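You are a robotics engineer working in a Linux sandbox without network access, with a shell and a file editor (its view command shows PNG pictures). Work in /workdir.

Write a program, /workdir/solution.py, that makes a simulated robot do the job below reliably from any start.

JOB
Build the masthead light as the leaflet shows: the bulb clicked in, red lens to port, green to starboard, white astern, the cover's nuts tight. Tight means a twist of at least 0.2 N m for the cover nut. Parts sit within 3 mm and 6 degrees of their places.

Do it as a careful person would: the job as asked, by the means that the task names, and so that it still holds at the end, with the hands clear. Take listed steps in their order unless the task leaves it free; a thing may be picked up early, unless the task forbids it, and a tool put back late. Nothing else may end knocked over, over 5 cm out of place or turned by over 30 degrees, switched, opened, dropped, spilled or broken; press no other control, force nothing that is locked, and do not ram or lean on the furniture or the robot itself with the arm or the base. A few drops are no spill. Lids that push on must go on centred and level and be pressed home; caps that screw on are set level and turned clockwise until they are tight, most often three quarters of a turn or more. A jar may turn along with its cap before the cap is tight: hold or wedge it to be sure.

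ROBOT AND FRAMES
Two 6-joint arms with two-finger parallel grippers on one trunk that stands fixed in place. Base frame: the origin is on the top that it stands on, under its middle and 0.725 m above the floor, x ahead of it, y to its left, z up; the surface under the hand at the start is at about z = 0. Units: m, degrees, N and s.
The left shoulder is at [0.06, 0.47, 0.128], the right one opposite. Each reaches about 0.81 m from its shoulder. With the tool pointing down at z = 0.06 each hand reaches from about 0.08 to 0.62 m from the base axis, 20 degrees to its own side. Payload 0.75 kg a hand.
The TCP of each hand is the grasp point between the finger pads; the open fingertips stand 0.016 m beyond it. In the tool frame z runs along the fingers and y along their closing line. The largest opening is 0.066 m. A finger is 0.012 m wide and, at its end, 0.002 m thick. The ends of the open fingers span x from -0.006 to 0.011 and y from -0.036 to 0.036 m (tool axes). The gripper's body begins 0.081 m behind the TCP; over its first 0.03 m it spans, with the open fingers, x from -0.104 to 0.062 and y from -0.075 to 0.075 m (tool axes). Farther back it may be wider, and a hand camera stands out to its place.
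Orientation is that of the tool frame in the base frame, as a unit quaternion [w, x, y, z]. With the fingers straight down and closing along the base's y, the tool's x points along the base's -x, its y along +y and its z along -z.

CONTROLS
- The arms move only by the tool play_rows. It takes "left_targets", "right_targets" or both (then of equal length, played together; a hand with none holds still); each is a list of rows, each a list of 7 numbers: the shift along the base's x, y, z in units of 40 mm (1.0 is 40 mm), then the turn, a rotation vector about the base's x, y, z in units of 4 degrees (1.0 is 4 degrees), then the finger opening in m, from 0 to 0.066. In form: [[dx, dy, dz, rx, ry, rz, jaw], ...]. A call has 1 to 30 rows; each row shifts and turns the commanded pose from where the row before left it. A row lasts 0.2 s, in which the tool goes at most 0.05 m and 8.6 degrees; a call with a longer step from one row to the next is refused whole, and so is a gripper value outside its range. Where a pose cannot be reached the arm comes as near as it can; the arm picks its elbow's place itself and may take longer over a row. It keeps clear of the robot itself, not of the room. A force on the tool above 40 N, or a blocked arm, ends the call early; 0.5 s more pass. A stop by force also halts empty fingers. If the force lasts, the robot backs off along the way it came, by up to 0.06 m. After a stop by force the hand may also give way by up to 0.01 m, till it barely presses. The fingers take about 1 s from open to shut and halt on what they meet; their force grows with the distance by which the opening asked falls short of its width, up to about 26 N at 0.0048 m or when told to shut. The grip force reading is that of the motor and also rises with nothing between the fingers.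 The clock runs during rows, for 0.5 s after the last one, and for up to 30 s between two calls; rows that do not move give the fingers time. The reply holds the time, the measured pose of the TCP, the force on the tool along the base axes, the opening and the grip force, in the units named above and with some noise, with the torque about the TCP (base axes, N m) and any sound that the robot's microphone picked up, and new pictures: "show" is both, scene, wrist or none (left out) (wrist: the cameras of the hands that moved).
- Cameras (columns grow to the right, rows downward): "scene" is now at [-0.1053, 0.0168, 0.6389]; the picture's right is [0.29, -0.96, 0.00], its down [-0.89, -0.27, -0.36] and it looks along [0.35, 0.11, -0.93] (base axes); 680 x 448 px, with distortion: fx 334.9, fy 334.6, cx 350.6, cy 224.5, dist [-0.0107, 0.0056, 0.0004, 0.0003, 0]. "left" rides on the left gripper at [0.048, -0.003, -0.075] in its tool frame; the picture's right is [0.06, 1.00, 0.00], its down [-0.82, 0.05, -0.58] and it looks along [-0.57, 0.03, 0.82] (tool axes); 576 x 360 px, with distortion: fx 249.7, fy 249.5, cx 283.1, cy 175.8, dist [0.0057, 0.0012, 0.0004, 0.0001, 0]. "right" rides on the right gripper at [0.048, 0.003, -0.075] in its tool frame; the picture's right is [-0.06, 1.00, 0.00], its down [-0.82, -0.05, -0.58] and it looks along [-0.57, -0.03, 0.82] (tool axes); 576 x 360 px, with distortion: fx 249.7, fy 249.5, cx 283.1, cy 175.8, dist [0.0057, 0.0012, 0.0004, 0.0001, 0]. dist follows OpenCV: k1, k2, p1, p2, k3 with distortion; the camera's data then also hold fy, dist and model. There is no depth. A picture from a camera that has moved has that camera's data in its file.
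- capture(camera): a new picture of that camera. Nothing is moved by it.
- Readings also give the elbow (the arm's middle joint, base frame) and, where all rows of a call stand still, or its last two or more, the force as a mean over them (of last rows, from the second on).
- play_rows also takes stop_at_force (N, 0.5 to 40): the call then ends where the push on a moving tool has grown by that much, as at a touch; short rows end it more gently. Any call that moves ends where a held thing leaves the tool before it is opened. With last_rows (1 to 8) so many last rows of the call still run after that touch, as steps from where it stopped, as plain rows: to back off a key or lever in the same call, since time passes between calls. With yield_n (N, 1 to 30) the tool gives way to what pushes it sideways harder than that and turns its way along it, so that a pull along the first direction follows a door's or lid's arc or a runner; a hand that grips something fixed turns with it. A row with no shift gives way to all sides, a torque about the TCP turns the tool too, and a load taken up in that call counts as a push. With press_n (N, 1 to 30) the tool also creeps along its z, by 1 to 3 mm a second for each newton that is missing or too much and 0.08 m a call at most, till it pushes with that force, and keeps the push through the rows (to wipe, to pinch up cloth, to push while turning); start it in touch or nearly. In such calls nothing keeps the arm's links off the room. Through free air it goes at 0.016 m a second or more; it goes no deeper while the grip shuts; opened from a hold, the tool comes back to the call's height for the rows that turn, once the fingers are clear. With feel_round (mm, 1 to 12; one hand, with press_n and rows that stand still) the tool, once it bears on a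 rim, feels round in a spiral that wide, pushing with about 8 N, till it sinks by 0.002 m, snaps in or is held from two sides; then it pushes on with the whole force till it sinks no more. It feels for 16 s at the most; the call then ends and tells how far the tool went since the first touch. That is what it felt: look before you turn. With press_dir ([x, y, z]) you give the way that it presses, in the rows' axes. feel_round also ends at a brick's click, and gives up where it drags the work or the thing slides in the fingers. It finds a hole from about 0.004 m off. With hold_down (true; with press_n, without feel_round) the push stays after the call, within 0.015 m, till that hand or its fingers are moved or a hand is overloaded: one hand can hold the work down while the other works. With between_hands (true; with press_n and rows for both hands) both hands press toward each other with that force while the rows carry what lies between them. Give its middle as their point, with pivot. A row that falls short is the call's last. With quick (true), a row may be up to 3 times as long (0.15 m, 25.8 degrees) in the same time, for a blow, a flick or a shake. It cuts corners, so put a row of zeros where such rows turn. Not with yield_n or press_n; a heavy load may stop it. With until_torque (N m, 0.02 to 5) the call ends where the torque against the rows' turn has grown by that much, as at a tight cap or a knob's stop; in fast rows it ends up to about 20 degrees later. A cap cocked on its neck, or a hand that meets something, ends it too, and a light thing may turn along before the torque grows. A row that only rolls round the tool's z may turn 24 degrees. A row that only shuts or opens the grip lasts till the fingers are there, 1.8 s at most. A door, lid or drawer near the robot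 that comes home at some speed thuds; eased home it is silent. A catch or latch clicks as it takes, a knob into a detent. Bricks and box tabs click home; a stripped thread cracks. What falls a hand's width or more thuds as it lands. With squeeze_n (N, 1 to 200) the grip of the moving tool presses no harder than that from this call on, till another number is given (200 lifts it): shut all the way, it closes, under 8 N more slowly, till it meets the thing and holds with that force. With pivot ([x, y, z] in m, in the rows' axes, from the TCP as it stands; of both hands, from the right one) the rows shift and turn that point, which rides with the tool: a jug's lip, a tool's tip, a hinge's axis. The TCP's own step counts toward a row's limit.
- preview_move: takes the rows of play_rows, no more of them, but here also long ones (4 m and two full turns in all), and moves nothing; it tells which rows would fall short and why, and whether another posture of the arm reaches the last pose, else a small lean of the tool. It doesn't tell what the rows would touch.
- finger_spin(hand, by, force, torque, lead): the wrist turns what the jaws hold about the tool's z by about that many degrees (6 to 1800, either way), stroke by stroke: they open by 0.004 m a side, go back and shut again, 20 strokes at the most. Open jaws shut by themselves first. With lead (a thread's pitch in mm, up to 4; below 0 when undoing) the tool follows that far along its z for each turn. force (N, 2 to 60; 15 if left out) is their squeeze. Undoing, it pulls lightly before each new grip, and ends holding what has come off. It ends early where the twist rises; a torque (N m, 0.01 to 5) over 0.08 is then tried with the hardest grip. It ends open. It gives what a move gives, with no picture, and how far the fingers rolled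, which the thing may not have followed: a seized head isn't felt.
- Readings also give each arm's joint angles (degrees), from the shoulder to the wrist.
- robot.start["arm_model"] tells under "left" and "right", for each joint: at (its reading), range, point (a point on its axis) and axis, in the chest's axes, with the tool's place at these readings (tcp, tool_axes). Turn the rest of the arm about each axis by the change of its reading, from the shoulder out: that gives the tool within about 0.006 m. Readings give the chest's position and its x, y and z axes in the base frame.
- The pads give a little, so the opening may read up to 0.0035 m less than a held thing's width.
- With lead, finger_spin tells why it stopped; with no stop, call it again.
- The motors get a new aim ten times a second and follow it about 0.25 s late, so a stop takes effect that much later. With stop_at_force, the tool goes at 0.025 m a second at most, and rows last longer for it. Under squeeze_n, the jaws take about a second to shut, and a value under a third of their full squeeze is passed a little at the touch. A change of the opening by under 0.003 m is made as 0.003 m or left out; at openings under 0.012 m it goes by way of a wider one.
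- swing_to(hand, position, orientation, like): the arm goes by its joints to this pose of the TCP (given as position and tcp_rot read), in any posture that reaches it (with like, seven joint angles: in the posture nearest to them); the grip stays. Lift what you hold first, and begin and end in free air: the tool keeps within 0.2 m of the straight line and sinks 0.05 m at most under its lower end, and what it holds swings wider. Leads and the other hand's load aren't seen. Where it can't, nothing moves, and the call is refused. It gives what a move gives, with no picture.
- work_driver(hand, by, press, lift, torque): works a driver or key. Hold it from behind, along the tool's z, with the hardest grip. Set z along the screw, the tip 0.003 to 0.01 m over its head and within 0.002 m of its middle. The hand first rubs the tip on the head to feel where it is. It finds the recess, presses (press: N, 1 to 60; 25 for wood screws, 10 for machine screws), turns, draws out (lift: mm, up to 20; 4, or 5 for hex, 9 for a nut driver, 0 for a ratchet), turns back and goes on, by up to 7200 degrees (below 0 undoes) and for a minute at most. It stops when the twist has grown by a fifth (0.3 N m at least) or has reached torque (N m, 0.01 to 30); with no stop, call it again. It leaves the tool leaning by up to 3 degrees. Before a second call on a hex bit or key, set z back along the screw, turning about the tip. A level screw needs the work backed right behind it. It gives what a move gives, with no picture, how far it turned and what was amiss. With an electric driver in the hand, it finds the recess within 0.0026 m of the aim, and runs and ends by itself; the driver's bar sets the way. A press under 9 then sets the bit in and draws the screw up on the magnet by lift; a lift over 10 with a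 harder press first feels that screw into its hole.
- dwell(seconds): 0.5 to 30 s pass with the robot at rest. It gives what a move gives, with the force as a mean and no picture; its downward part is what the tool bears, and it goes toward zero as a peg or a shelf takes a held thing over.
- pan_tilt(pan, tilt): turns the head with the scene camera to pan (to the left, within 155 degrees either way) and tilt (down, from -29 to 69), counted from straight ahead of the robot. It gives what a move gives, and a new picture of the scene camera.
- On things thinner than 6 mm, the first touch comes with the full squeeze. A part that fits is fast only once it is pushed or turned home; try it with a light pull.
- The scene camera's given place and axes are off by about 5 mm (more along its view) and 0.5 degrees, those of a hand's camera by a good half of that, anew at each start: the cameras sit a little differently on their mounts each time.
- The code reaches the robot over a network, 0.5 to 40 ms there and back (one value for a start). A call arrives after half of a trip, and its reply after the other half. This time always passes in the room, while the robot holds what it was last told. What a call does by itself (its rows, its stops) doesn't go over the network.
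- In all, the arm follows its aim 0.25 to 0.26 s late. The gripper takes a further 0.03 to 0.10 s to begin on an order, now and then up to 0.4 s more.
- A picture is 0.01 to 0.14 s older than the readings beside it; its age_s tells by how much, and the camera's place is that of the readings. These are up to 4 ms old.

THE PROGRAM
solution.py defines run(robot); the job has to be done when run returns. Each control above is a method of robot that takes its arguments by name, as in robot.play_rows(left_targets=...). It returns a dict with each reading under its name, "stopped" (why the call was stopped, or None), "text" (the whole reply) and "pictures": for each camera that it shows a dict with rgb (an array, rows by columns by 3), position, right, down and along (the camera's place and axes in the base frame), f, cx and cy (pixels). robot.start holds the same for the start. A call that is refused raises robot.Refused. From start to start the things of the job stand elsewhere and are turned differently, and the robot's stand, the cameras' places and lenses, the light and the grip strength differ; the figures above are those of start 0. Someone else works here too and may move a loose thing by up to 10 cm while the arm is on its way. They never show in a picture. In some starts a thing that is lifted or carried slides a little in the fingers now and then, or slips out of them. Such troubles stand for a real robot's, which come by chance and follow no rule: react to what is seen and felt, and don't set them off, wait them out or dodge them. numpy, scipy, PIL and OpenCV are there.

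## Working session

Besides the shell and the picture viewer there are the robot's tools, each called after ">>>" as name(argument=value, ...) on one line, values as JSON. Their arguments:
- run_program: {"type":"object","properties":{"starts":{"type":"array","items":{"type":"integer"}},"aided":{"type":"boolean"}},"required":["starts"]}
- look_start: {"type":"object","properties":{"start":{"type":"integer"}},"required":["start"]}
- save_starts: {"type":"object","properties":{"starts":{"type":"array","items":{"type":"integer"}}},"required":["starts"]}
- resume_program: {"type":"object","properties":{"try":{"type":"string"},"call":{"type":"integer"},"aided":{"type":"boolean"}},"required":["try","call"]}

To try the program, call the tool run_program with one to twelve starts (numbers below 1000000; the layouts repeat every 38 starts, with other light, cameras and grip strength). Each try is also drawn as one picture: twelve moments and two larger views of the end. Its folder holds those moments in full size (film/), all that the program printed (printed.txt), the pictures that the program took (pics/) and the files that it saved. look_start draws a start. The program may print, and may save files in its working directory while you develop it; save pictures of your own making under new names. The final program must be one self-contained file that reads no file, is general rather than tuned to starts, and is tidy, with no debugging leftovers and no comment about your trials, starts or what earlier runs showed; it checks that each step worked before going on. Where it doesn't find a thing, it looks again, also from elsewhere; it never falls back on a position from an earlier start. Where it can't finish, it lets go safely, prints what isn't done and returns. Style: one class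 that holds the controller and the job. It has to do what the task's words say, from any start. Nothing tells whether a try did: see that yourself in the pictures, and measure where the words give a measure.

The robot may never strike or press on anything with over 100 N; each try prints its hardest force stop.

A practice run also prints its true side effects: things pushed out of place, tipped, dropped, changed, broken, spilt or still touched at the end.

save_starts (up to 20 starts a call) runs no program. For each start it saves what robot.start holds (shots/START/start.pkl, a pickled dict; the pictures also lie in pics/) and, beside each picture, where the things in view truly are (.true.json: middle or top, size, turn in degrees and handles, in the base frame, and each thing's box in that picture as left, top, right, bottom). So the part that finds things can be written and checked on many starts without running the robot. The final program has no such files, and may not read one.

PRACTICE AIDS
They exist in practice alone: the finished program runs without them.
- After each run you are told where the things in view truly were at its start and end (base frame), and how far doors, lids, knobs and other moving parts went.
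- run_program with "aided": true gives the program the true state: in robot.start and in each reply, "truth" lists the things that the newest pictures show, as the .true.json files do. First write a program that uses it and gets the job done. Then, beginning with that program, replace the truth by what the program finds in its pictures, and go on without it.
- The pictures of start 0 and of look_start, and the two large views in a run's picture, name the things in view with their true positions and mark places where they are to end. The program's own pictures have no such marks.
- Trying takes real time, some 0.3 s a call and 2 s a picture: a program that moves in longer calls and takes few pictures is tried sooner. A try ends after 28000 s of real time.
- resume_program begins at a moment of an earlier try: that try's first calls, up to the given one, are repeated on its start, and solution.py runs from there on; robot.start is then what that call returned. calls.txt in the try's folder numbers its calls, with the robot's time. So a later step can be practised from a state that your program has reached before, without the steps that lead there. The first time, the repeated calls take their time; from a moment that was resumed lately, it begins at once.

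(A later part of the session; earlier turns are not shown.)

```bash
cd /workdir && cat src/f_job.py
```

```text
# ------------------------------------------------------------------- the job

CRUISE = 0.19  # height of the TCP at which any load passes over the light
LOOK = 0.09    # least height of the TCP for a first look at a part
OPEN = 0.066
TIGHT = 0.2    # N m
STROKE = 150 * DEG  # the wrist turns a nut from minus this to plus this
SEARCH = np.array(list(product(range(-12, 13), repeat=2))) * 0.3 * MM  # where a seat may truly be


class MastheadLight:
    """The controller of both arms and the job. A mishap raises RuntimeError."""

    def __init__(self, robot):
        self.robot = robot
        self.arms = [make_arm("left"), make_arm("right")]
        self.reply = {}
        self.note(robot.start)
        for arm in self.arms:
            arm.told_camera = inv(forward(arm, arm.joints)) @ self.told_pose(robot.start["pictures"][arm.side])
            arm.camera, arm.command = arm.told_camera, forward(arm, arm.joints)
        self.head = np.eye(4)
        self.light = self.offered = None
        self.loose, self.fitted, self.phantoms = [], [], []
        self.fixtures = self.hidden = None

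    # Readings and pictures

    def note(self, reply):
        self.reply = reply
        for arm in self.arms:
            w, x, y, z = reply[arm.side + "_tcp_rot"]
            arm.joints = backward(arm, pose(Rotation.from_quat([x, y, z, w]).as_rotvec(),
                                            reply[arm.side + "_position"]))
            arm.width = reply[arm.side + "_grip_width"]

    @staticmethod
    def tool(arm):
        return true_pose(arm, arm.joints)

    @staticmethod
    def told_pose(shot):
        axes = np.array([shot["right"], shot["down"], shot["along"]]).T
        return pose(Rotation.from_matrix(axes).as_rotvec(), shot["position"])

    def capture(self, arm=None):
        """A picture from an arm's camera, or else from the scene camera."""
        camera = arm.side if arm else "scene"
        shot = self.robot.capture(camera=camera)["pictures"][camera]
        picture = Record(arm=arm, image=shot["rgb"].astype(np.float32) + 12, distortion=shot["dist"],
                         focal=np.array([shot["f"], shot["fy"]]), centre=np.array([shot["cx"], shot["cy"]]) - 0.5)
        picture.call = D.calls  #DBG
        if arm:
            picture.joints, picture.width = backward(arm, self.told_pose(shot) @ inv(arm.told_camera)), arm.width
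            picture.pose = true_pose(arm, picture.joints) @ arm.camera
        else:
            picture.pose = self.told_pose(shot) @ self.head
        D.pictures[D.calls] = picture; forget()  #DBG
        return picture

    # Motion

    def take_command(self, arm, rise=0.0):
        """Gives the hand a known command, from which the following rows count."""
        command = aim(arm, joints_for(arm, within_reach(arm, shift(z=rise) @ self.tool(arm), FULL_REACH)))
        x, y, z, w = Rotation.from_matrix(command[:3, :3]).as_quat()
        with suppress(self.robot.Refused):
            self.note(self.robot.swing_to(hand=arm.side, position=command[:3, 3].tolist(), orientation=[w, x, y, z],
                                          like=self.reply[arm.side + "_joint angles"]))
            arm.command = command

    @staticmethod
    def rows(arm, commands):
        return {arm.side + "_targets": [[*(difference(after, before) / ROW_UNITS).tolist(), arm.jaw]
                                        for before, after in zip([arm.command] + commands, commands)]}

    def play(self, arm, commands, **options):
        """Commands poses, one a row; tells whether all of them were played."""
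        for first in range(0, len(commands), 30):
            chunk = commands[first:first + 30]
            self.note(self.robot.play_rows(**self.rows(arm, chunk), **options))
            arm.command = chunk[-1]
            if self.reply["stopped"]:
                arm.command = forward(arm, arm.joints)
                return False
        return True

    def move(self, arm, goal, step=0.035, push=0.0, **options):
        """Moves in a straight line, aiming past the joints' sag and friction.

        push is a downward force in N.
        """
        start, first = self.tool(arm), arm.joints
        last = joints_for(arm, goal)
        change = last - first
        turn = max(abs(change[5] - change[0]) + abs(change[3]), norm(difference(goal, start)[3:]))
        count = int(max(norm(goal[:3, 3] - start[:3, 3]) / step, turn / (6.5 * DEG))) + 1
        reach = max(REACH, stretch(arm, goal), stretch(arm, start)) + 1e-4
        commands, before = [arm.command], first
        for share in np.arange(1, count + 1) / count:
            tool = true_pose(arm, first + share * change)
            tool[:3, 3] = start[:3, 3] + share * (goal[:3, 3] - start[:3, 3])
            joints = joints_for(arm, within_reach(arm, tool, reach))
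            way, before = np.clip((joints - before) * count / (0.08 * DEG), -1, 1), joints
            jump = difference(aim(arm, joints, way, push), commands[-1])
            pieces = int(max(norm(jump[:3]) / 0.048, norm(jump[3:]) / (8.3 * DEG))) + 1
            for _ in range(pieces):
                place = commands[-1][:3, 3]
                commands.append(shift(*place) @ nudge(jump / pieces) @ shift(*-place) @ commands[-1])
        if not self.play(arm, commands[1:] + commands[-1:], **options):
            raise RuntimeError(self.reply["stopped"])

    def trim(self, arm, goal, push=0.0):
        """Makes one small step toward a goal; returns by how much the joints missed it."""
        joints = arm.joints + correction(arm, goal)[0]
        self.move(arm, true_pose(arm, joints), push=push)
        return arm.joints - joints

    def settle(self, arm, goal, slack=1.3, step=0.035):
        """Moves to a pose in free air, to within slack times the tolerance, learning the joints' sag."""
        goal = within_reach(arm, goal, FULL_REACH)
        self.move(arm, goal, step)
        error, sag = arm.joints - joints_for(arm, goal), arm.sag
        misses = []  #DBG
        for attempt in range(9):
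            place = self.tool(arm)[:3, 3]
            misses.append(round(float(norm(place - goal[:3, 3]) / MM), 1))  #DBG
            arm.sag = np.clip(arm.sag + error * max(0.7 - 0.15 * attempt, 0.25), SAG - SAG_RANGE, SAG + SAG_RANGE)
            change, miss = correction(arm, goal)
            if miss < slack or not change.any():
                break
            error = self.trim(arm, goal)
            if norm(place - goal[:3, 3]) > (0.006 if attempt else 0.012) and norm(place - self.tool(arm)[:3, 3]) < MM:
                say('blocked', misses, difference(goal, self.tool(arm)) / UNIT)  #DBG
                arm.sag = sag
                arm.barred.append(goal)
                raise RuntimeError(f"something is in the {arm.side} hand's way")
        else:
            arm.sag = sag
        say('settle', misses, difference(goal, self.tool(arm)) / UNIT, 'sag', arm.sag[:3] / DEG)  #DBG

    def can_reach(self, arm, tool):
        """Asks the robot whether it would let the hand go to a pose."""
        self.make_room(arm)
        poses = [forward(arm, joints) for joints in np.linspace(arm.joints, joints_for(arm, tool), 10)[1:]]
        reply = self.robot.preview_move(**self.rows(arm, poses))
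        if reply.get(arm.side + " hand would fall short"): say(reply['text'][:300])  #DBG
        return "row 9" not in reply["text"]

    def set_jaw(self, arm, jaw):
        """Takes any push off the hand, so that it stays where it is, and moves the fingers."""
        self.move(arm, self.tool(arm))
        arm.jaw = jaw
        self.play(arm, [arm.command] * 3)

    def above(self, arm, tool, height):
        return within_reach(arm, shift(z=max(height - tool[2, 3], 0)) @ tool)

    def rise(self, arm, height=CRUISE):
        tool = self.tool(arm)
        if tool[2, 3] < height - 0.025:
            self.move(arm, within_reach(arm, shift(z=0.025) @ tool, FULL_REACH), 0.01)
            self.move(arm, self.above(arm, tool, height))

    def travel(self, arm, goal, height=CRUISE):
        """Goes up, across and down to a pose; the hand turns well clear of the post."""
        self.rise(arm, height)
        arm.sag = SAG
        over = self.above(arm, goal, height)
        for end in (self.tool(arm), over):
            if norm(end[:2, 3]) < 0.16:
                self.move(arm, within_reach(arm, shift(0.16 - end[0, 3]) @ end))
        self.move(arm, over)
        self.take_command(arm)
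        if goal[2, 3] < height:
            self.move(arm, within_reach(arm, goal))

    def park(self, arm):
        home = pointing_down(arm, (0.3, arm.shoulder[1, 3], 0.28))
        if norm(difference(home, self.tool(arm))[:3]) > 0.03:
            self.travel(arm, home)

    def make_room(self, arm=None):
        """Parks the arms, except for a given one."""
        for other in self.arms:
            if other is not arm:
                self.park(other)

    # Finding things

    def find_light(self):
        for pan, head_tilt in ((5, 63), (25, 55), (-20, 55)):
            self.note(self.robot.pan_tilt(pan=pan, tilt=head_tilt))
            found = detect(make_plan(self.capture()), LIGHT, 0.4)
            if found:
                return found[0]
        raise RuntimeError("the light's base is not in sight")

    def calibrate(self, arm, place):
        """Calibrates an arm with pictures from over a place and from nearer by."""
        scene = self.capture()
        scene_doubt = doubts(0.5, 0.05) if any(other.calibrated for other in self.arms) else doubts(7, 0.7)
        nearer = arm.shoulder[:2, 3] + arc(0.32, bearing_of(arm, place))[0]
        pictures = []
        self.set_jaw(arm, OPEN)
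        for twist in (0, 12, -12):
            views = [(nearer, 0.15, roll, lean)
                     for roll, lean in ((100, -22), (100, 18), (0, 18), (0, -22), (-100, -22), (-100, 18))]
            views += [(place, 0.17, roll, 0) for roll in range(-150, 151, 60)]
            for spot, height, roll, lean in views:
                goal = pointing_down(arm, (*spot, height), (roll + twist) * DEG, lean * DEG)
                self.travel(arm, goal, height if pictures else CRUISE)
                pictures.append(self.capture(arm))
            if calibrate(arm, pictures, scene, scene_doubt, self.light):
                arm.calibrated = True
                return pictures, scene
        raise RuntimeError(f"the {arm.side} arm could not be calibrated")

    def prepare(self):
        """Finds the light, chooses the arm that builds and measures the light with it."""
        for arm in self.arms:
            self.take_command(arm)
            self.park(arm)
        self.light = self.find_light()
        self.arms.sort(key=lambda arm: norm(self.light.spot - arm.shoulder[:2, 3]))
        told = self.told_pose(self.reply["pictures"]["scene"])
        pictures, scene = self.calibrate(self.arms[0], self.light.spot)
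        self.head = inv(told) @ scene.pose
        self.light = sightings(make_plan(scene), LIGHT, self.light.spot, 0.03)[0]
        self.light.pose, support = measure(pictures[-6:], LIGHT, self.light.pose, self.light.pose, doubts(3, 0))
        say('light', support, P(self.light.pose))  #DBG
        if support < 0.4:
            raise RuntimeError("the light's base could not be measured")

    def take_stock(self, picture):
        """Updates the loose parts from a picture; those that it cannot show are kept."""
        plan = make_plan(picture)
        fixtures = robot_heights(self.arms)

        def hide(parts):
            for part in parts:
                plan.seen &= distance_to(silhouette(picture, part)) > CELL

        hide([self.light] + self.fitted)
        for kind in (COVER, RED, GREEN, BULB, WHITE, NUT):
            wanted = sum(step[0] is kind for step in STEPS[len(self.fitted):])
            found = [part for part in (detect(plan, kind, 0.45) if wanted else [])
                     if part.score > 0.45 + 0.25 * ramp(norm(part.spot - self.light.spot), 0.4, 0.5)
                     and not any(other.kind is kind and norm(other.first_seen - part.spot) < 0.01 for other in self.phantoms)]
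            found += [old for old in self.loose if old.kind is kind and plan.seen[silhouette(picture, old)].mean() < 0.9
                      and all(norm(old.spot - part.spot) > 0.02 for part in found)]
            found = sorted(found, key=lambda part: -part.score)
            if wanted: say('stock', kind.name, [(round(float(f.score), 2), round(tilt(f.rest) / DEG), (f.spot / MM).round().tolist()) for f in found])  #DBG
            self.loose = [part for part in self.loose if part.kind is not kind] + found[:wanted]
            hide(found[:wanted])
            if kind is GREEN or kind is WHITE:
                fixtures = np.maximum(fixtures, furniture_heights(plan, self.light) if kind is GREEN else block_heights(plan))
                plan.seen &= distance_to(fixtures > 0) > 2 * CELL
        if not picture.arm:
            self.fixtures, self.hidden = fixtures, ~plan.seen

    def count(self, kind):
        return sum(part.kind is kind and part.score > 0.56 for part in self.loose)

    def look_for(self, kinds):
        """Looks for parts with the scene camera and, while one is missing, with the hands."""
        self.make_room()
        self.take_stock(self.capture())
        spots = [*self.light.spot + ((0.11, 0.03), (0, -0.11), (-0.11, 0), (0, 0.12)),
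                 (0.24, 0.46), (0.46, 0.42), (0.12, 0.22), (0.45, -0.16), (0.28, -0.3), (0.12, -0.18)]
        for spot, roll in product(spots, (-80, 80)):
            if all(self.count(kind) >= sum(other is kind for other in kinds) for kind in kinds):
                break
            self.take_stock(self.capture(self.hover(spot, 0.23, roll * DEG)))

    def hover(self, spot, height, roll=0.0):
        """Points the nearer hand at a spot, as steeply as it can, for a look; returns its arm."""
        arm = min(self.arms, key=lambda arm: norm(spot - arm.shoulder[:2, 3]))
        self.call_up(arm)
        for lean in np.arange(0, 60, 2) * DEG:
            tool = pointing_down(arm, (*spot, 0), roll, lean) @ shift(z=-height / np.cos(lean))
            if np.allclose(tool, within_reach(arm, tool)):
                break
        arm.jaw = OPEN
        self.travel(arm, tool)
        return arm

    def call_up(self, arm):
        """Gets the other arm out of the way and this one calibrated."""
        self.make_room(arm)
        if not arm.calibrated:
            self.calibrate(arm, (0.28, 0.15 * arm.shoulder[1, 3]))

    def inspect(self, arm, part):
        """Measures a part on the table from close by; tells whether it is as expected."""
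        seen, support = recognise(self.capture(arm), part)
        say('inspect', part.kind.name, 'score %.2f support %.2f' % (seen.score, support), P(seen.pose), truth(seen))  #DBG
        if support < (0.4 if seen.score > 0.35 else 0.55):
            self.loose = [other for other in self.loose if other is not part]
            self.phantoms.append(part)
            raise RuntimeError(f"the {part.kind.name} is not where it was seen")
< truncated lines 304-349 >
...m, part, leg.grasp)
                    return leg
            leg = self.plan(part, seat, direct)
        raise RuntimeError(f"the {part.kind.name} cannot be gripped where it is")

    def grip(self, arm, part, grasp):
        self.settle(arm, shift(z=0.012) @ part.pose @ grasp, 4, 0.005)
        self.settle(arm, part.pose @ grasp, 2, 0.004)
        self.set_jaw(arm, 0.0)
        part.held, part.grasp = inv(self.tool(arm)) @ part.pose, grasp
        say('grip', arm.width, difference(part.held, inv(grasp)) / UNIT)  #DBG
        arm.load = part
        self.loose = [other for other in self.loose if other is not part]
        self.check_grip(arm, part.kind)
        self.look_at_load(arm, doubts((1.2, 0.8, 0), 0) if part.kind.round else doubts((1.5, 0.8, 1.5), 0.7))

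    @staticmethod
    def check_grip(arm, kind):
        if abs(arm.width - kind.width) > 0.0025:
            raise RuntimeError(f"the {kind.name} is not in the fingers")

    def look_at_load(self, arm, doubt=doubts((0, 0, 4), 0)):
        """Measures how the part sits in the fingers, where it may have slid; tells whether it could."""
        part, picture = arm.load, self.capture(arm)
        tool = picture.pose @ inv(arm.camera)
        likely, turned = (measure([picture], part.kind, tool @ part.held, tool @ shift(z=0.008), size)
                          for size in (doubt, doubts((3, 0.8, 4), (0.7, 8, 1))))
        where, support = turned if turned[1] > likely[1] + 0.2 else likely
        say('load support %.2f %.2f' % (likely[1], turned[1]), difference(inv(tool) @ where, part.held) / UNIT, P(where), truth(Record(kind=part.kind, pose=where)))  #DBG
        if support > 0.45:
            part.held = inv(tool) @ where
        return support > 0.45

    def check_load(self, arm):
        """Makes sure that the part still sits well enough in the fingers to be fitted."""
        part = arm.load
        self.check_grip(arm, part.kind)
        if not self.look_at_load(arm):
            raise RuntimeError(f"the {part.kind.name} cannot be made out in the fingers")
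        slide = difference(part.held @ part.grasp, np.eye(4))
        if np.any(abs(slide) > doubts((3.5 if part.kind is NUT else 9, 4, 16), (7, 7, 12))):
            raise RuntimeError(f"the {part.kind.name} has slid in the fingers")

    def release(self, arm, opening):
        """Opens the hand and keeps the fingers evenly clear of the part."""
        tool = self.tool(arm)
        self.set_jaw(arm, opening)
        arm.load = None
        self.take_command(arm)
        with suppress(RuntimeError):
            self.settle(arm, tool, 4)

    def lower(self, arm, tool, height):
        """Lowers the load from a height over a pose till it bears on something; returns the height left."""
        for level in np.arange(height - 0.003, -0.009, -0.003):
            self.trim(arm, within_reach(arm, shift(z=level) @ tool, FULL_REACH))
            say('  lower', difference(self.tool(arm), tool) / UNIT, 'want %.1f' % (level / MM), self.reply[arm.side + '_ft_force'], self.reply.get('heard', ''))  #DBG
            height = self.tool(arm)[2, 3] - tool[2, 3]
            if height - level > (0.003 if self.reply[arm.side + "_ft_force"][2] > 8.5 else 0.007):
                break
        say('  bears', difference(self.tool(arm), tool)[:3] / MM, 'want %.1f' % (level / MM), self.reply[arm.side + '_ft_force'], truth(Record(kind=arm.load.kind, pose=tool)))  #DBG
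        return height

    def put_down(self, arm, where):
        part = arm.load
        self.travel(arm, self.above(arm, where @ inv(part.held), LOOK))
        height = 0.008 if self.look_at_load(arm) else 0.03
        tool = where @ inv(part.held)
        self.settle(arm, shift(z=height) @ tool, 3, 0.015)
        self.lower(arm, tool, height)
        self.release(arm, part.kind.opening)
        self.loose.append(resting(part.kind, where, part.score))
        self.offered = None

    def clear_hand(self, arm):
        """Lifts a hand clear and sets aside whatever it still holds."""
        part = arm.load
        if part and (arm.width < 0.0015 or norm(difference(self.tool(arm) @ part.held, part.pose)[:3]) < 0.005):
            self.release(arm, part.kind.opening)
        self.rise(arm)
        if arm.load:
            obstacles, spots = self.surroundings(part)
            stops = np.array([part.pose] + [shift(*spot) @ about_z(yaw) @ part.rest
                                            for spot in spots for yaw in around(12)])
            self.put_down(arm, stops[grasp_costs(arm, part.kind, stops @ inv(part.held), obstacles).argmin()])

    # Fitting

    def takes_thread(self, arm):
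        """Gives the held nut its first stroke; tells, by a light pull, whether it has taken hold."""
        if self.roll(arm, STROKE, until_torque=0.12):
            tool = self.tool(arm)
            for lift in np.arange(0, 0.02, 0.002):
                self.move(arm, within_reach(arm, shift(z=lift) @ tool, FULL_REACH))
                say('  pull', lift, (self.tool(arm)[2, 3] - tool[2, 3]) / MM, self.reply[arm.side + '_ft_force'])  #DBG
                if self.reply[arm.side + "_ft_force"][2] < -12:
                    return True
                if self.tool(arm)[2, 3] > tool[2, 3] + 0.004:
                    break
        self.roll(arm, -STROKE)
        return False

    def insert(self, arm, seat):
        """Brings the load down into its seat; where it is stopped, it tries the next likeliest place."""
        part = arm.load
        over = seat @ shift(part.kind.berth, 0, 0.123 - seat[2, 3])
        self.travel(arm, self.above(arm, over @ inv(part.held), CRUISE))
        self.check_load(arm)
        self.settle(arm, over @ inv(part.held), 3, 0.015)
        chances = np.exp(-norm(SEARCH, axis=1) / (1.3 * MM))
        for _ in range(20):
            self.check_load(arm)
            tool = shift(*SEARCH[chances.argmax()]) @ seat @ inv(part.held)
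            self.settle(arm, shift(z=part.kind.entry) @ tool, step=0.006)
            say('  entry', SEARCH[chances.argmax()] / MM, truth(Record(kind=part.kind, pose=seat)))  #DBG
            if self.lower(arm, tool, part.kind.entry) < part.kind.inside and (part.kind is not NUT or self.takes_thread(arm)):
                return
            touched = difference(self.tool(arm) @ part.held, seat)[:2]
            chances *= 1 - 0.75 * np.exp(-(norm(SEARCH - touched, axis=1) / MM) ** 2)
            self.move(arm, within_reach(arm, shift(z=0.004) @ self.tool(arm), FULL_REACH))
        raise RuntimeError(f"the {part.kind.name} does not go in")

    def press_home(self, arm):
        """Presses the load down harder and harder till it clicks."""
        for force in range(8, 30, 3):
            self.move(arm, shift(z=-MM) @ self.tool(arm), push=force)
            say('  press', force, P(self.tool(arm) @ arm.load.held), self.reply[arm.side + '_ft_force'], self.reply.get('heard', ''))  #DBG
            if self.reply.get("heard"):
                return
        raise RuntimeError(f"the {arm.load.kind.name} does not click in")

    def roll(self, arm, angle, rate=23 * DEG, **options):
        """Turns the wrist to an angle, clockwise seen from above."""
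        turn = angle - arm.signs[5] * arm.joints[5]
        shares = np.linspace(0, 1, int(abs(turn) / rate) + 2)[1:]
        return self.play(arm, [arm.command @ about_z(share * turn) for share in np.r_[shares, 1]], **options)

    def regrip_nut(self, arm, place, roll):
        """Takes a fresh, centred grip on a nut on its stud, with the wrist at an angle."""
        self.set_jaw(arm, 0.034)
        arm.load = None
        self.take_command(arm)
        self.roll(arm, roll)
        self.settle(arm, pointing_down(arm, place + 0.0225 * UP, roll), 1.7)
        self.set_jaw(arm, 0.0)
        self.check_grip(arm, NUT)

    def run_down(self, arm, place):
        """Turns a started nut down its stud in long strokes till it bears on the cover."""
        for stroke in range(10):
            self.regrip_nut(arm, place + max(0.005 - stroke * STROKE / np.pi * MM, 0) * UP, -STROKE)
            if not self.roll(arm, STROKE, until_torque=0.08) and stroke > 3:
                say('  down after', stroke, arm.joints[5] / DEG)  #DBG
                return
        raise RuntimeError("the nut turns without taking hold")

    def tighten(self, seat):
        """Twists a nut, each time with a fresh grip, till it has twice withstood the torque."""
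        arm, place, held = self.arms[0], (self.light.pose @ seat)[:3, 3], 0
        arm.jaw = NUT.opening
        self.travel(arm, pointing_down(arm, place + 0.05 * UP))
        self.settle(arm, pointing_down(arm, place + 0.045 * UP), 3)
        for margin in [0.08] * 9 + [0.04] * 6:
            self.regrip_nut(arm, place, -15 * DEG)
            held += not self.roll(arm, 20 * DEG, 3 * DEG, until_torque=TIGHT + margin)
            say('  twist', held, '%.0f' % (arm.joints[5] / DEG), (self.tool(arm)[:3, 3] - place) / MM, self.reply[arm.side + '_grip_force'], (self.reply['stopped'] or '')[28:60])  #DBG
            if held == 2:
                break
        self.release(arm, NUT.opening)
        self.capture(arm); say('tight', held, truth(Record(kind=NUT, pose=shift(*place))))  #DBG
        return held > 0

    def fit_part(self, arm, seat):
        """Fits the part that a hand holds and lets go of it."""
        part, kind = arm.load, arm.load.kind
        if kind.round:
            aligned = pointing_down(arm, seat[:3, 3], -STROKE if kind is NUT else 0) @ part.held
            seat = shift(*seat[:3, 3]) @ about_z(np.arctan2(aligned[1, 0], aligned[0, 0]))
        self.offered, part.seat, part.home = part, seat, False
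        if kind is not NUT or np.any(abs(difference(part.pose, seat)) > doubts((3, 3, 8), (5, 5, 180))):
            self.insert(arm, seat)
        if kind is NUT:
            self.run_down(arm, seat[:3, 3])
        elif kind is BULB:
            self.press_home(arm)
        else:
            self.check_load(arm)
        part.home = True
        self.release(arm, kind.width + 0.018)

    def find_at_seat(self, arm, part):
        """Looks for a part that was last held on the way to its seat; returns its pose if it is there."""
        kind, seat = part.kind, part.seat
        arm.jaw = 0.05
        self.travel(arm, self.above(arm, seat @ part.grasp, 0.16), 0.16)
        pictures = [self.capture(arm)]
        where, support = measure(pictures, kind, seat, seat, doubts((2, 2, 0), 0))
        say('seated support %.2f' % support, difference(where, seat) / UNIT, truth(Record(kind=kind, pose=where)))  #DBG
        if part.home and support > 0.5 and norm(difference(where, seat)[:3]) < 0.0035:
            return seat
        for roll in (-90, 0, 90):
            self.travel(arm, pointing_down(arm, (*seat[:2, 3], 0.17), roll * DEG), 0.17)
            pictures.append(self.capture(arm))
        seated = measure(pictures, kind, seat, seat, doubts((1, 1, 0), 0))[1]
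        where, support = measure(pictures, kind, shift(z=0.006) @ seat, seat, doubts(3, 4))
        say('second look %.2f %.2f' % (seated, support), difference(where, seat) / UNIT)  #DBG
        if max(seated, support) < (0.3 if part.home else 0.45):
            return None
        raised = support > seated + 0.1 and where[2, 3] > seat[2, 3] + (0.006 if part.home and kind.round else 0.003)
        return where if raised else seat

    def check_seat(self, arm, part):
        """Tells whether a part sits fast in its seat; one that is there but loose or askew is fitted anew."""
        part.pose = self.find_at_seat(arm, part)
        self.offered = None
        if part.home and part.pose is part.seat:
            self.fitted.append(part)
            return True
        if part.pose is not None:
            arm.jaw = part.kind.width + 0.018
            self.travel(arm, shift(z=0.03) @ part.pose @ part.grasp)
            self.settle(arm, shift(z=0.027) @ part.pose @ part.grasp, 3)
            self.grip(arm, part, part.grasp)
            self.fit_part(arm, part.seat)
        return False

    def hemmed_in(self):
        """The loose parts that will be hard to grip once the light is built."""
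        built = [Record(kind=kind, pose=self.light.pose @ seat) for kind, seat in STEPS]
        now, then = (widened(with_parts(self.fixtures, [self.light] + parts)) for parts in (self.fitted, built))

        def cost(part, obstacles):
            return min(grasp_costs(arm, part.kind, part.pose @ part.kind.grasps, obstacles).min() for arm in self.arms)

        return [part for part in self.loose if part.score > 0.56 and cost(part, then) > cost(part, now) + 2.5]

    def try_step(self, kind, seat):
        """Makes one trip with one part, or checks the part that was fitted; tells whether the step is done."""
        if self.offered:
            return self.check_seat(self.arms[0], self.offered)
        seat = self.light.pose @ seat
        self.look_for([kind] if self.fitted else [kind for kind, _ in STEPS])
        for part in self.hemmed_in():
            if part.kind is not kind:
                leg = self.pick([part], next(self.light.pose @ seat for kind, seat in STEPS if kind is part.kind), False)
                break
        else:
            parts = [part for part in self.loose if part.kind is kind]
            if not parts:
                self.phantoms.clear()
                raise RuntimeError(f"no {kind.name} is in sight")
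            leg = self.pick(parts, seat)
        if leg.stop is None:
            self.fit_part(leg.arm, seat)
        else:
            self.put_down(leg.arm, leg.stop)
        return False

    def persist(self, what, attempt, *arguments):
        """Repeats an attempt, with free hands each time, till it succeeds."""
        for _ in range(20):
            try:
                for arm in self.arms:
                    self.clear_hand(arm)
                if attempt(*arguments):
                    return
            except RuntimeError as mishap:
                print(f"Trying to {what}: {mishap}.")
                mishaps(mishap)  #DBG
        raise RuntimeError(f"could not {what}")

    def run(self):
        to_do = [(f"fit the {kind.name}", self.try_step, kind, seat) for kind, seat in STEPS]
        # Twice round the nuts, since tightening one can ease the others.
        to_do += 2 * [("tighten a nut", self.tighten, seat) for kind, seat in STEPS if kind is NUT]
        try:
            self.prepare()
            while to_do:
                self.persist(*to_do[0])
                to_do.pop(0)
            print("The masthead light is built.")
        except (RuntimeError, self.robot.Refused) as reason:
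            print(f"Stopped: {reason}. Not done:", ", ".join(task[0] for task in to_do))
        for arm in self.arms:
            with suppress(RuntimeError):
                self.clear_hand(arm)
            with suppress(RuntimeError):
                self.park(arm)


def run(robot):
    MastheadLight(robot).run()
```

```bash
cd /workdir && sed -n 295,356p src/f_job.py; cat src/e_plan.py
```

```text
    def inspect(self, arm, part):
        """Measures a part on the table from close by; tells whether it is as expected."""
        seen, support = recognise(self.capture(arm), part)
        say('inspect', part.kind.name, 'score %.2f support %.2f' % (seen.score, support), P(seen.pose), truth(seen))  #DBG
        if support < (0.4 if seen.score > 0.35 else 0.55):
            self.loose = [other for other in self.loose if other is not part]
            self.phantoms.append(part)
            raise RuntimeError(f"the {part.kind.name} is not where it was seen")
        moved = difference(seen.pose, part.pose)
        vars(part).update(vars(seen), first_seen=part.first_seen)
        return norm(moved[:3]) < 0.008 and norm(moved[3:]) < 15 * DEG

    # Carrying

    def surroundings(self, part):
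        """The obstacles for a hand that carries a part, and free spots to set it on."""
        others = [other for other in self.loose if other is not part]
        heights = with_parts(self.fixtures, [self.light] + self.fitted + others)
        room = distance_to((heights > 0) | (self.hidden & (from_point(*part.spot) > 2 * part.kind.radius)))
        free = (room > part.kind.radius + 0.012) & (GRID[..., 0] > 0.08)
        crowding = 3 * np.maximum(part.kind.radius + 0.035 - room, 0)
        side = np.sign(self.arms[0].shoulder[1, 3])
        return widened(heights), [GRID[free][np.argmin((from_point(x, side * y) + crowding)[free]), :2]
                                  for x, y in ((0.14, 0.02), (0.16, -0.06), (0.18, 0.2), (0.36, 0.32)) if free.any()]

    def plan(self, part, seat, direct):
        surroundings = self.surroundings(part)
        for _ in range(40):
            leg = plan_leg(self.arms, part, seat, direct, *surroundings)
            if np.isinf(leg.cost) or self.can_reach(leg.arm, part.pose @ leg.grasp):
                break
            leg.arm.barred.append(part.pose @ leg.grasp)
        return leg

    def pick(self, parts, seat, direct=True):
        """Takes up the handiest of some parts for the next leg of its way; returns that leg."""
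        leg = min((self.plan(part, seat, direct) for part in parts), key=lambda leg: leg.cost - 12 * leg.part.score)
        part = leg.part
        if leg.cost > 3 * STEP_COST:
            self.inspect(self.hover(part.spot, CRUISE), part)
            leg = self.plan(part, seat, direct)
        for _ in range(4):
            say('leg', part.kind.name, leg.arm.side, 'cost %.2f' % leg.cost, 'grasp', P(part.pose @ leg.grasp), 'stop', P(leg.stop))  #DBG
            if np.isinf(leg.cost):
                self.phantoms.append(part)
                break
            arm = leg.arm
            self.call_up(arm)
            arm.jaw = part.kind.opening
            self.travel(arm, self.above(arm, part.pose @ leg.grasp, LOOK))
            if self.inspect(arm, part):
                self.settle(arm, shift(z=0.027) @ part.pose @ leg.grasp, 3)
                if self.inspect(arm, part):
                    self.grip(arm, part, leg.grasp)
                    return leg
            leg = self.plan(part, seat, direct)
        raise RuntimeError(f"the {part.kind.name} cannot be gripped where it is")

    def grip(self, arm, part, grasp):
        self.settle(arm, shift(z=0.012) @ part.pose @ grasp, 4, 0.005)
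        self.settle(arm, part.pose @ grasp, 2, 0.004)


# ------------------------------------------------------------------ planning

MARGINS = np.array([0.002, 0.006, 0.012, 0.022])
MARGIN_COSTS = np.array([np.inf, 3.0, 0.7, 0.2])
STEP_COST = 2.0


def from_point(x, y):
    return np.hypot(GRID[..., 0] - x, GRID[..., 1] - y)


def robot_heights(arms):
    """Height map of the camera's post and the arms' feet."""
    post = np.hypot(np.maximum(GRID[..., 0], 0), GRID[..., 1])
    heights = np.maximum(0.06 * (post < 0.056), 0.6 * (post < 0.03))
    for arm in arms:
        distance = from_point(*arm.shoulder[:2, 3])
        heights = np.maximum.reduce([heights, 0.025 * (distance < 0.115), 0.17 * (distance < 0.07)])
    return heights


def furniture_heights(plan, light):
    """Height map of the leaflet, which leans back, and of pots and cups."""
    unknown = plan.seen & plan.covered
    backdrop = thick_parts(unknown & (GRID[..., 0] > light.pose[0, 3]), 0.05)
    backdrop = ndimage.grey_closing(backdrop, (80, 1))
    slope = np.minimum(2.0 * CELL * np.cumsum(backdrop, 1), 0.275)
    thick = thick_parts(unknown & ~backdrop & (plan.maps["warm"] < 0.7), 0.016)
    labels, count = ndimage.label(thick)
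    warmth = ndimage.mean(plan.maps["warm"], labels, np.arange(count + 1))
    radius = ndimage.maximum(distance_to(~thick), labels, np.arange(count + 1))
    return np.maximum(slope, 0.085 * (thick & ((warmth > 0.3) | (radius > 0.03))[labels]))


def block_heights(plan):
    """Height map of wooden blocks."""
    return 0.015 * (distance_to(thick_parts(plan.seen & (plan.maps["warm"] > 0.65), 0.006)) < 0.003)


def with_parts(heights, parts):
    for part in parts:
        for solid in part.kind.solids:
            corners = apply(part.pose, solid)
            heights = np.maximum(heights, draw([to_cells(corners)]) * corners[..., 2].max())
    return heights


def widened(heights):
    """The height map grown by each of the margins; the table itself isn't raised."""
    grown = np.dstack([cv2.dilate(heights.astype(np.float32), disc(margin)) for margin in MARGINS])
    return np.where(grown > 0, grown + MARGINS / 2, 0.001)


def hand_points(opening):
    """Points on the fingers, their rail, the camera, the bracket and the wrist."""
    points = []
    for z in np.linspace(0.016, -0.064, 11):
        taper = min(0.47 * (0.016 - z), 0.03)
        half, thick = 0.006 + taper, 0.003 + taper
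        points += [(PAD_X + x, side * (opening / 2 + y), z)
                   for x in np.linspace(-half, half, 4) for y in (0, thick) for side in (-1, 1)]
    for x0, x1, half, z in ((-22, 22, 75, -68), (22, 62, 12, -68), (-100, -60, 25, -92),
                            (-118, -60, 25, -115), (-35, 35, 35, -150), (-35, 35, 35, -220)):
        points += [(x * MM, y * MM, z * MM) for x in np.linspace(x0, x1, 3)
                   for y in np.linspace(-half, half, 2 + half // 8)]
    return np.array(points)


def grasp_costs(arm, kind, tools, obstacles):
    """How awkward it is to grasp a part with each of some tool poses; infinite if impossible."""
    joints, length = joints_for(arm, tools), stretch(arm, tools)
    wrists = tools[:, :2, 3] - HAND * tools[:, :2, 2]
    from_post = norm(np.linspace(arm.shoulder[:2, 3], wrists, 12), axis=2).min(0)
    possible = (np.all((joints > JOINT_LOW) & (joints < JOINT_HIGH), 1) & (length < REACH) & (from_post > 0.075)
                & (abs(tools[:, 2, 1]) < 0.1) & (tools[:, 2, 2] < -0.4))
    points = hand_points(kind.opening) @ tools[possible, :3, :3].swapaxes(1, 2) + tools[possible, None, :3, 3]
    cells = np.clip(np.round(to_cells(points)).astype(int), 0, np.array(GRID.shape[1::-1]) - 1)
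    touches = np.any(obstacles[cells[..., 1], cells[..., 0]] > points[..., 2:], 1)
    costs = np.full(len(tools), np.inf)
    costs[possible] = np.where(touches, MARGIN_COSTS, 0).sum(1)
    for barred in arm.barred:
        costs += 4 * ((norm(tools[:, :2, 3] - barred[:2, 3], axis=1) < 0.01)
                      & (norm(tools[:, :3, :3] - barred[:3, :3], axis=(1, 2)) < 0.2))
    return (costs + 0.8 * (np.pi - tilt(tools)) + 0.04 * abs(joints[:, 5]) + 0.3 * abs(joints[:, 3])
            + 1.5 * ramp(length, 0.57, REACH) ** 2)


def plan_leg(arms, part, seat, direct, obstacles, spots):
    """The first leg of the cheapest way that takes a part to its seat by the first arm.

    Returns the cost, the arm, the grasp and the pose on the table that the leg
    ends in, which is None if it ends in the seat; only a direct way may do so.
    """
    kind = part.kind
    roll = abs(joints_for(arms[0], seat @ kind.grasps)[:, 5])
    seating = np.full((len(arms), 1, len(roll)), np.inf)
    seating[0] = np.where(kind.final & (roll < JOINT_HIGH[5] - 8 * DEG), 0.04 * roll * (not kind.round), np.inf)

    def costs_at(poses):
        return (np.array([[grasp_costs(arm, kind, where @ kind.grasps, obstacles) for where in poses] for arm in arms])
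                + 10 * norm(kind.grasps[:, :2, 3], axis=1))

    first = costs_at([part.pose])
    stops, onward = [], seating
    if spots and (not direct or np.min(first + seating) > STEP_COST):
        stops = [shift(*spot) @ about_z(yaw) @ rest for spot in spots for yaw in around(12)
                 for rest in kind.rests[:1 if upright(part.pose) else 2]]
        costs = costs_at(stops)
        for _ in range(3):
            remaining = np.min(costs + onward.min(1, keepdims=True), (0, 2), keepdims=True) + STEP_COST
            onward = np.hstack([seating, costs + remaining])
    total = first + onward
    total[:, 0] += 0 if direct else np.inf
    arm, stop, grasp = np.unravel_index(total.argmin(), total.shape)
    return Record(cost=total.min(), part=part, arm=arms[arm], grasp=kind.grasps[grasp], stop=([None] + stops)[stop])
```

```bash
cd /workdir && cat src/d_arm.py; cat dev/dbg.py; cat tools/build.sh tools/sum.sh
```

```text
# ----------------------------------------------------------------------- arm

UPPER_ARM = np.array([0.0595, 0.0, 0.3])
FOREARM = 0.3
HAND = 0.1997
REACH = 0.598  # of the wrist from the shoulder, the elbow still a little bent
FULL_REACH = 0.604
JOINT_LOW = np.array([-170, -100, 5, -80, 12, -165]) * DEG
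JOINT_HIGH = np.array([170, 67, 170, 80, 120, 165]) * DEG
SAG = np.array([0, 0, 0.4, 0, 0.1, 0]) * DEG
SAG_RANGE = np.array([0.35, 0.9, 0.9, 0.35, 0.6, 0.4]) * DEG
PLAY = np.array([0.12, 0.1, 0.25, 0.12, 0.2, 0.15]) * DEG
ROW_UNITS = doubts(40, 4)
TOLERANCE = doubts((0.3, 0.3, 1.2), (0.5, 0.5, 0.4))


def make_arm(side):
    sign = -1 if side == "left" else 1
    return Record(side=side, signs=np.array([sign, 1, 1, sign, 1, sign]),
                  shoulder=shift(0.06, -sign * 0.47, 0.128), offsets=np.zeros(6), foot=np.eye(4),
                  sag=SAG, calibrated=False, jaw=0.066, load=None, barred=[])


def forward(arm, joints):
    """Tool pose as the robot reckons it from its joint angles."""
    q = joints * arm.signs
    return (arm.shoulder @ about_z(q[0]) @ about_y(q[1]) @ pose((0, q[2], 0), UPPER_ARM)
            @ pose(q[3] * UP, FOREARM * UP) @ about_y(q[4]) @ pose(q[5] * UP, HAND * UP))


def backward(arm, tools):
    """Inverse of forward for one or many poses; out of reach, the arm is stretched."""
    x, y, z = (tools[..., :3, 3] - HAND * tools[..., :3, 2] - arm.shoulder[:3, 3]).T
    upper, crank = norm(UPPER_ARM), np.arctan2(UPPER_ARM[0], UPPER_ARM[2])
    bend = np.arccos(np.clip((x * x + y * y + z * z - upper ** 2 - FOREARM ** 2) / (2 * upper * FOREARM), -1, 1))
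    waist = np.arctan2(y, x)
    lift = np.arctan2(np.hypot(x, y), z) - np.arctan2(FOREARM * np.sin(bend), upper + FOREARM * np.cos(bend))
    rest = Rotation.from_euler("ZY", np.stack([waist, lift + bend], -1)).inv().as_matrix() @ tools[..., :3, :3]
    return arm.signs * np.stack([waist, lift - crank, bend + crank, np.arctan2(rest[..., 1, 2], rest[..., 0, 2]),
                                 tilt(rest), np.arctan2(rest[..., 2, 1], -rest[..., 2, 0])], -1)


def true_pose(arm, joints):
    return arm.foot @ forward(arm, joints + arm.offsets)


def joints_for(arm, tool):
    return backward(arm, inv(arm.foot) @ tool) - arm.offsets


def stretch(arm, tools):
    """Distance from the shoulder to the wrist."""
    return norm(tools[..., :3, 3] - HAND * tools[..., :3, 2] - (arm.foot @ arm.shoulder)[:3, 3], axis=-1)


def bearing_of(arm, place):
    return np.arctan2(place[1] - arm.shoulder[1, 3], place[0] - arm.shoulder[0, 3])


def pointing_down(arm, place, roll=0.0, lean=0.0):
    """Tool pose at a place, pointing outward by lean and rolled about its own axis."""
    return shift(*place) @ about_z(bearing_of(arm, place)) @ about_y(np.pi - lean) @ about_z(roll)


def within_reach(arm, tool, reach=REACH):
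    """The tool's pose, pointed outward as far as it takes to get there."""
    lean = Rotation.from_rotvec(0.5 * DEG * -about_z(bearing_of(arm, tool[:3, 3]))[:3, 1]).as_matrix()
    tool = tool.copy()
    for _ in range(140):
        if stretch(arm, tool) < reach and joints_for(arm, tool)[4] < JOINT_HIGH[4]:
            break
        tool[:3, :3] = lean @ tool[:3, :3]
    return tool


def aim(arm, joints, way=np.zeros(6), push=0.0):
    """The pose to command so that joints moving a given way come to rest at these angles.

    push is a downward force in N.
    """
    lever = norm(forward(arm, joints)[:2, 3] - arm.shoulder[:2, 3])
    aimed = joints - arm.sag + way * PLAY
    aimed[1] += lever * ((1.2 * way[1] - 2.0) * DEG + push / 265)
    aimed[2] += (lever - apply(about_y(joints[1]), UPPER_ARM)[0]) * push / 227
    return forward(arm, aimed)


def correction(arm, goal):
    """A step toward a goal close by. Joints move in jerks, so it uses as few as will do."""
    tip = arm.load.held if arm.load else shift(z=0.01)
    now = true_pose(arm, arm.joints) @ tip
    miss = difference(goal @ tip, now) / TOLERANCE
    slopes = np.array([difference(true_pose(arm, arm.joints + step) @ tip, now) / TOLERANCE
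                       for step in 1e-4 * np.eye(6)]).T / 1e-4
    jerk = np.sum(slopes ** 2, 0)
    options = []
    for used in np.array(list(product((0, 1), repeat=6))):
        active = slopes * used
        step = np.linalg.solve(active.T @ active + np.diag(0.003 * jerk), active.T @ miss)
        options.append((np.sum((miss - slopes @ step) ** 2) + jerk @ (used * (0.07 * DEG) ** 2 + 0.003 * step ** 2), step))
    return min(options, key=lambda option: option[0])[1], abs(miss).max()


# --------------------------------------------------------------- calibration

# Errors of the joints, of the camera's mount and of the arm's foot.
ARM_DOUBT = np.r_[np.array([1, 1, 1, 2, 4, 4]) * DEG, doubts(0.3, 0.3), doubts((15, 15, 4), (0.4, 0.4, 0))]
FINGER_EDGES = np.array([[(8.8, 3.4, 14), (15.8, 17.55, -20)], [(-1.87, 0.2, 14), (-19.5, 5.1, -35)],
                         [(7, 0.05, 15.95), (-2, 0.05, 15.95)]]) * MM


def camera_on_hand(arm, pictures):
    """The camera's pose on the tool, from the fingers' outline in its pictures."""
    average = Record(**vars(pictures[0]))
    average.image = np.mean([picture.image for picture in pictures], 0)
    average.pose, average.arm = np.eye(4), None
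    finger = FINGER_EDGES + (0, average.width / 2, 0)
    return inv(fit([average], lambda eye: edge_points(np.r_[finger, finger * (1, -1, 1)]), np.eye(3),
                   inv(arm.told_camera), np.eye(4), np.diag(doubts(3, 0.3)), 16)[0])


def table_texture(picture, light):
    """The mottling of the bare table in a picture's plan; zero elsewhere."""
    plan = make_plan(picture)
    bare = distance_to(~plan.seen | plan.covered | silhouette(picture, light)) > 0.006
    near, wide = (blur(plan.maps["warm"] * bare, sigma) / (blur(bare, sigma) + 1e-6) for sigma in (0.8, 4))
    return np.clip(near - wide, -0.04, 0.04) * bare


def pair_up(first, second, half, reach):
    """Places of the same patches of table in two textures; sizes in cells."""
    size = 2 * half + 1
    shared = cv2.blur(((first != 0) & (second != 0)).astype(np.float32), (size, size)) > 0.75
    pairs = []
    for y, x in (np.argwhere(shared[::half, ::half]) * half).tolist():
        score = cv2.matchTemplate(cv2.getRectSubPix(second, (size + 2 * reach,) * 2, (x, y)),
                                  cv2.getRectSubPix(first, (size, size), (x, y)), cv2.TM_CCORR_NORMED)
        _, best, _, (i, j) = cv2.minMaxLoc(score)
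        if best > 0.6 and 0 < min(i, j) and max(i, j) < 2 * reach:
            before, after = np.array([[score[j, i + side], score[j + side, i]] for side in (-1, 1)])
            peak = (i, j) + 0.5 * (before - after) / (before + after - 2 * best - 1e-9)
            pairs.append([GRID[y, x], GRID[y, x] + np.r_[peak - reach, 0] * CELL])
    return np.reshape(pairs, (-1, 2, 3))


def adjust(arm, views, pairs, scene_pose, scene_doubt):
    """Fits an arm's errors and the views' poses so that paired places coincide.

    The last view is the scene's. Returns how many pairs agree in each view.
    """
    index = np.repeat(list(pairs), [len(places) for places in pairs.values()], axis=0)
    start = np.array([view.pose for view in views])[index]
    rays = np.einsum("npji,npj->npi", start[..., :3, :3], np.vstack(list(pairs.values())) - start[..., :3, 3])

    def poses(errors):
        arm.offsets = errors[:6]
        arm.foot = arm.shoulder @ nudge(errors[12:18]) @ inv(arm.shoulder)
        camera = nudge(errors[6:12]) @ arm.camera
        cameras = [true_pose(arm, view.joints) @ camera for view in views[:-1]] + [scene_pose]
        return np.array([view @ nudge(own) for view, own in zip(cameras, errors[18:].reshape(-1, 6))])

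    def gaps(errors):
        cameras = poses(errors)[index]
        sight = np.einsum("npij,npj->npi", cameras[..., :3, :3], rays)
        places = cameras[..., :2, 3] - sight[..., :2] * cameras[..., 2:3, 3] / sight[..., 2:]
        return (places[:, 0] - places[:, 1]) / (0.002 * norm(cameras[..., 2:3, 3], axis=1))

    doubt = np.r_[ARM_DOUBT, np.tile(doubts(0.15, 0.03), len(views) - 1), scene_doubt]
    scaled, unit = np.zeros(len(doubt)), np.eye(len(doubt))
    for tolerance in (30, 10, 3, 1.5, 1.5):
        gap = gaps(scaled * doubt)
        weight = 1 / np.sqrt(1 + (norm(gap, axis=1, keepdims=True) / tolerance) ** 2)
        slopes = np.array([((gaps((scaled + 1e-3 * step) * doubt) - gap) * weight).ravel() / 1e-3 for step in unit])
        scaled -= np.linalg.solve(slopes @ slopes.T + unit, slopes @ (gap * weight).ravel() + scaled)
    errors = scaled * doubt
    agree = norm(gaps(errors), axis=1) < 2
    for view, fitted in zip(views, poses(errors)):
        view.pose = fitted
    arm.camera = nudge(errors[6:12]) @ arm.camera
    arm.dbg = (errors, np.sqrt(np.diag(inv(slopes @ slopes.T + unit))) * doubt, np.median(norm(gap, axis=1)))  #DBG
    return np.bincount(index[agree].ravel(), minlength=len(views))


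def calibrate(arm, pictures, scene, scene_doubt, light):
    """Finds an arm's errors from pictures of the table; tells whether it could."""
    views, scene_pose = pictures + [scene], scene.pose
    camera = camera_on_hand(arm, pictures)
    for half, reach in ((16, 28), (10, 3)):
        arm.camera = camera
        textures = [table_texture(view, light) for view in views]
        pairs = {(i, j): pair_up(textures[i], textures[j], half, reach)
                 for i, j in combinations(range(len(views)), 2)}
        counts = adjust(arm, views, pairs, scene_pose, scene_doubt)
        say("cal", arm.side, counts, "median %.2f" % arm.dbg[2], "\n   ", arm.dbg[0][:18] / np.r_[[DEG] * 6, UNIT, UNIT], "\n   ", arm.dbg[1][:18] / np.r_[[DEG] * 6, UNIT, UNIT])  #DBG
    return np.median(counts) > 40 and counts[-1] > 20


# ---- development only
import pickle, time, traceback
np.set_printoptions(precision=2, suppress=True, linewidth=250)
UNIT = np.repeat([MM, DEG], 3)
D = Record(calls=0, reply={}, lines=[], fits=[], log=[], job=None, clock=0, truth=[], pictures={})
def slim(p): return {k: (Record(camera=v.camera, side=v.side) if k == 'arm' and v else v) for k, v in vars(p).items() if k != 'image'}
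def forget():
    for k in sorted(D.pictures)[:-45]: D.pictures[k] = Record(**{a: b for a, b in vars(D.pictures[k]).items() if a != 'image'})
def P(T):
    if T is None: return None
    return '(%.1f %.1f %.1f y%.1f t%.1f)' % (*T[:3, 3] / MM, np.arctan2(T[1, 0], T[0, 0]) / DEG, tilt(T) / DEG)
def say(*a):
    D.lines.append('%4d %5.0f ' % (D.calls, D.clock) + ' '.join(str(x) for x in a))
    with open('trace.txt', 'a') as f: f.write(D.lines[-1] + '\n')
def truth(part):
    c = [t for t in D.truth if t['name'].endswith(part.kind.name)]
    if not c: return 'T none'
    t = min(c, key=lambda t: norm(np.array(t['centre']) - part.pose[:3, 3]))
    return 'T %s y%s t%s foot %s' % ([round(v * 1e3) for v in t['centre']], t['yaw'], t['tilt'], t['foot_top_z'][0])
def show(pictures, kind, where, result, pivot, doubt, span):
    D.fits.append(dict(call=D.calls, kind=kind.name, where=where, result=result, pivot=pivot, doubt=doubt, span=span, truth=D.truth,
                       pictures=[slim(p) for p in pictures]))
MAX_MISHAPS = 4
def mishaps(m):
    say('MISHAP', m, [(t['name'], t['centre'], t['yaw'], t['tilt']) for t in D.truth if t['tilt'] > 8 and 'leaf' not in t['name']]); D.bad = getattr(D, 'bad', 0) + 1
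    if D.bad >= MAX_MISHAPS: raise KeyError('enough')
class Spy:
    def __init__(self, robot): self.r = robot; self.start = robot.start; self.Refused = robot.Refused
    def __getattr__(self, name):
        def call(**kw):
            r = getattr(self.r, name)(**kw); D.calls += 1; D.clock = r.get('clock', D.clock); D.truth = r.get('truth', [])
            D.log.append((name, kw, {k: ({c: {a: b for a, b in p.items() if a != 'rgb'} for c, p in v.items()} if k == 'pictures' else v) for k, v in r.items()}))
            if r.get('heard'): say('HEARD', r['heard'])
            if r.get('stopped') and 'until_torque' not in kw: say('STOPPED', r['stopped'][:150])
            return r
        return call
def run(robot):
    job = MastheadLight(Spy(robot))
    try: job.run()
    except Exception as e: say(traceback.format_exc()[-1500:] if "enough" not in str(e) else "enough"); print(repr(e)[:100])
    finally:
        say('cpu', time.process_time())
        pickle.dump(dict(start=robot.start, log=D.log, fits=D.fits, pics={k: slim(p) for k, p in D.pictures.items()}, light=job.light and job.light.pose, head=job.head,
                         arms=[{k: v for k, v in vars(a).items() if k != 'load'} for a in job.arms]), open('dbg.pkl', 'wb'))
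#!/bin/bash
cd /workdir
if [ "$1" = final ]; then cat src/*.py | grep -v '#DBG' > solution.py; else cat src/*.py dev/dbg.py > solution.py; fi
python -m py_compile solution.py && wc -l solution.py
#!/bin/bash
for d in /workdir/runs/$1*; do echo "== $(basename $d)"; t=$d/trace.txt; grep -E "MISHAP|second look|blocked|Error|fall short" $t | cut -c1-170; echo -n "seated: "; grep -E "seated support" $t | awk '{printf "%s ", $5}'; echo -n " tight: "; grep -E " tight " $t | awk '{printf "%s ", $4}'; echo -n " entries: "; grep -c " entry " $t | tr '\n' ' '; echo -n " legs: "; grep -c " grip " $t | tr '\n' ' '; echo -n " min inspect: "; grep " inspect " $t | sed -E 's/.*inspect (.*) score (\S+) support (\S+).*/\3 \1/' | sort | head -2 | tr '\n' ' '; echo; done
```

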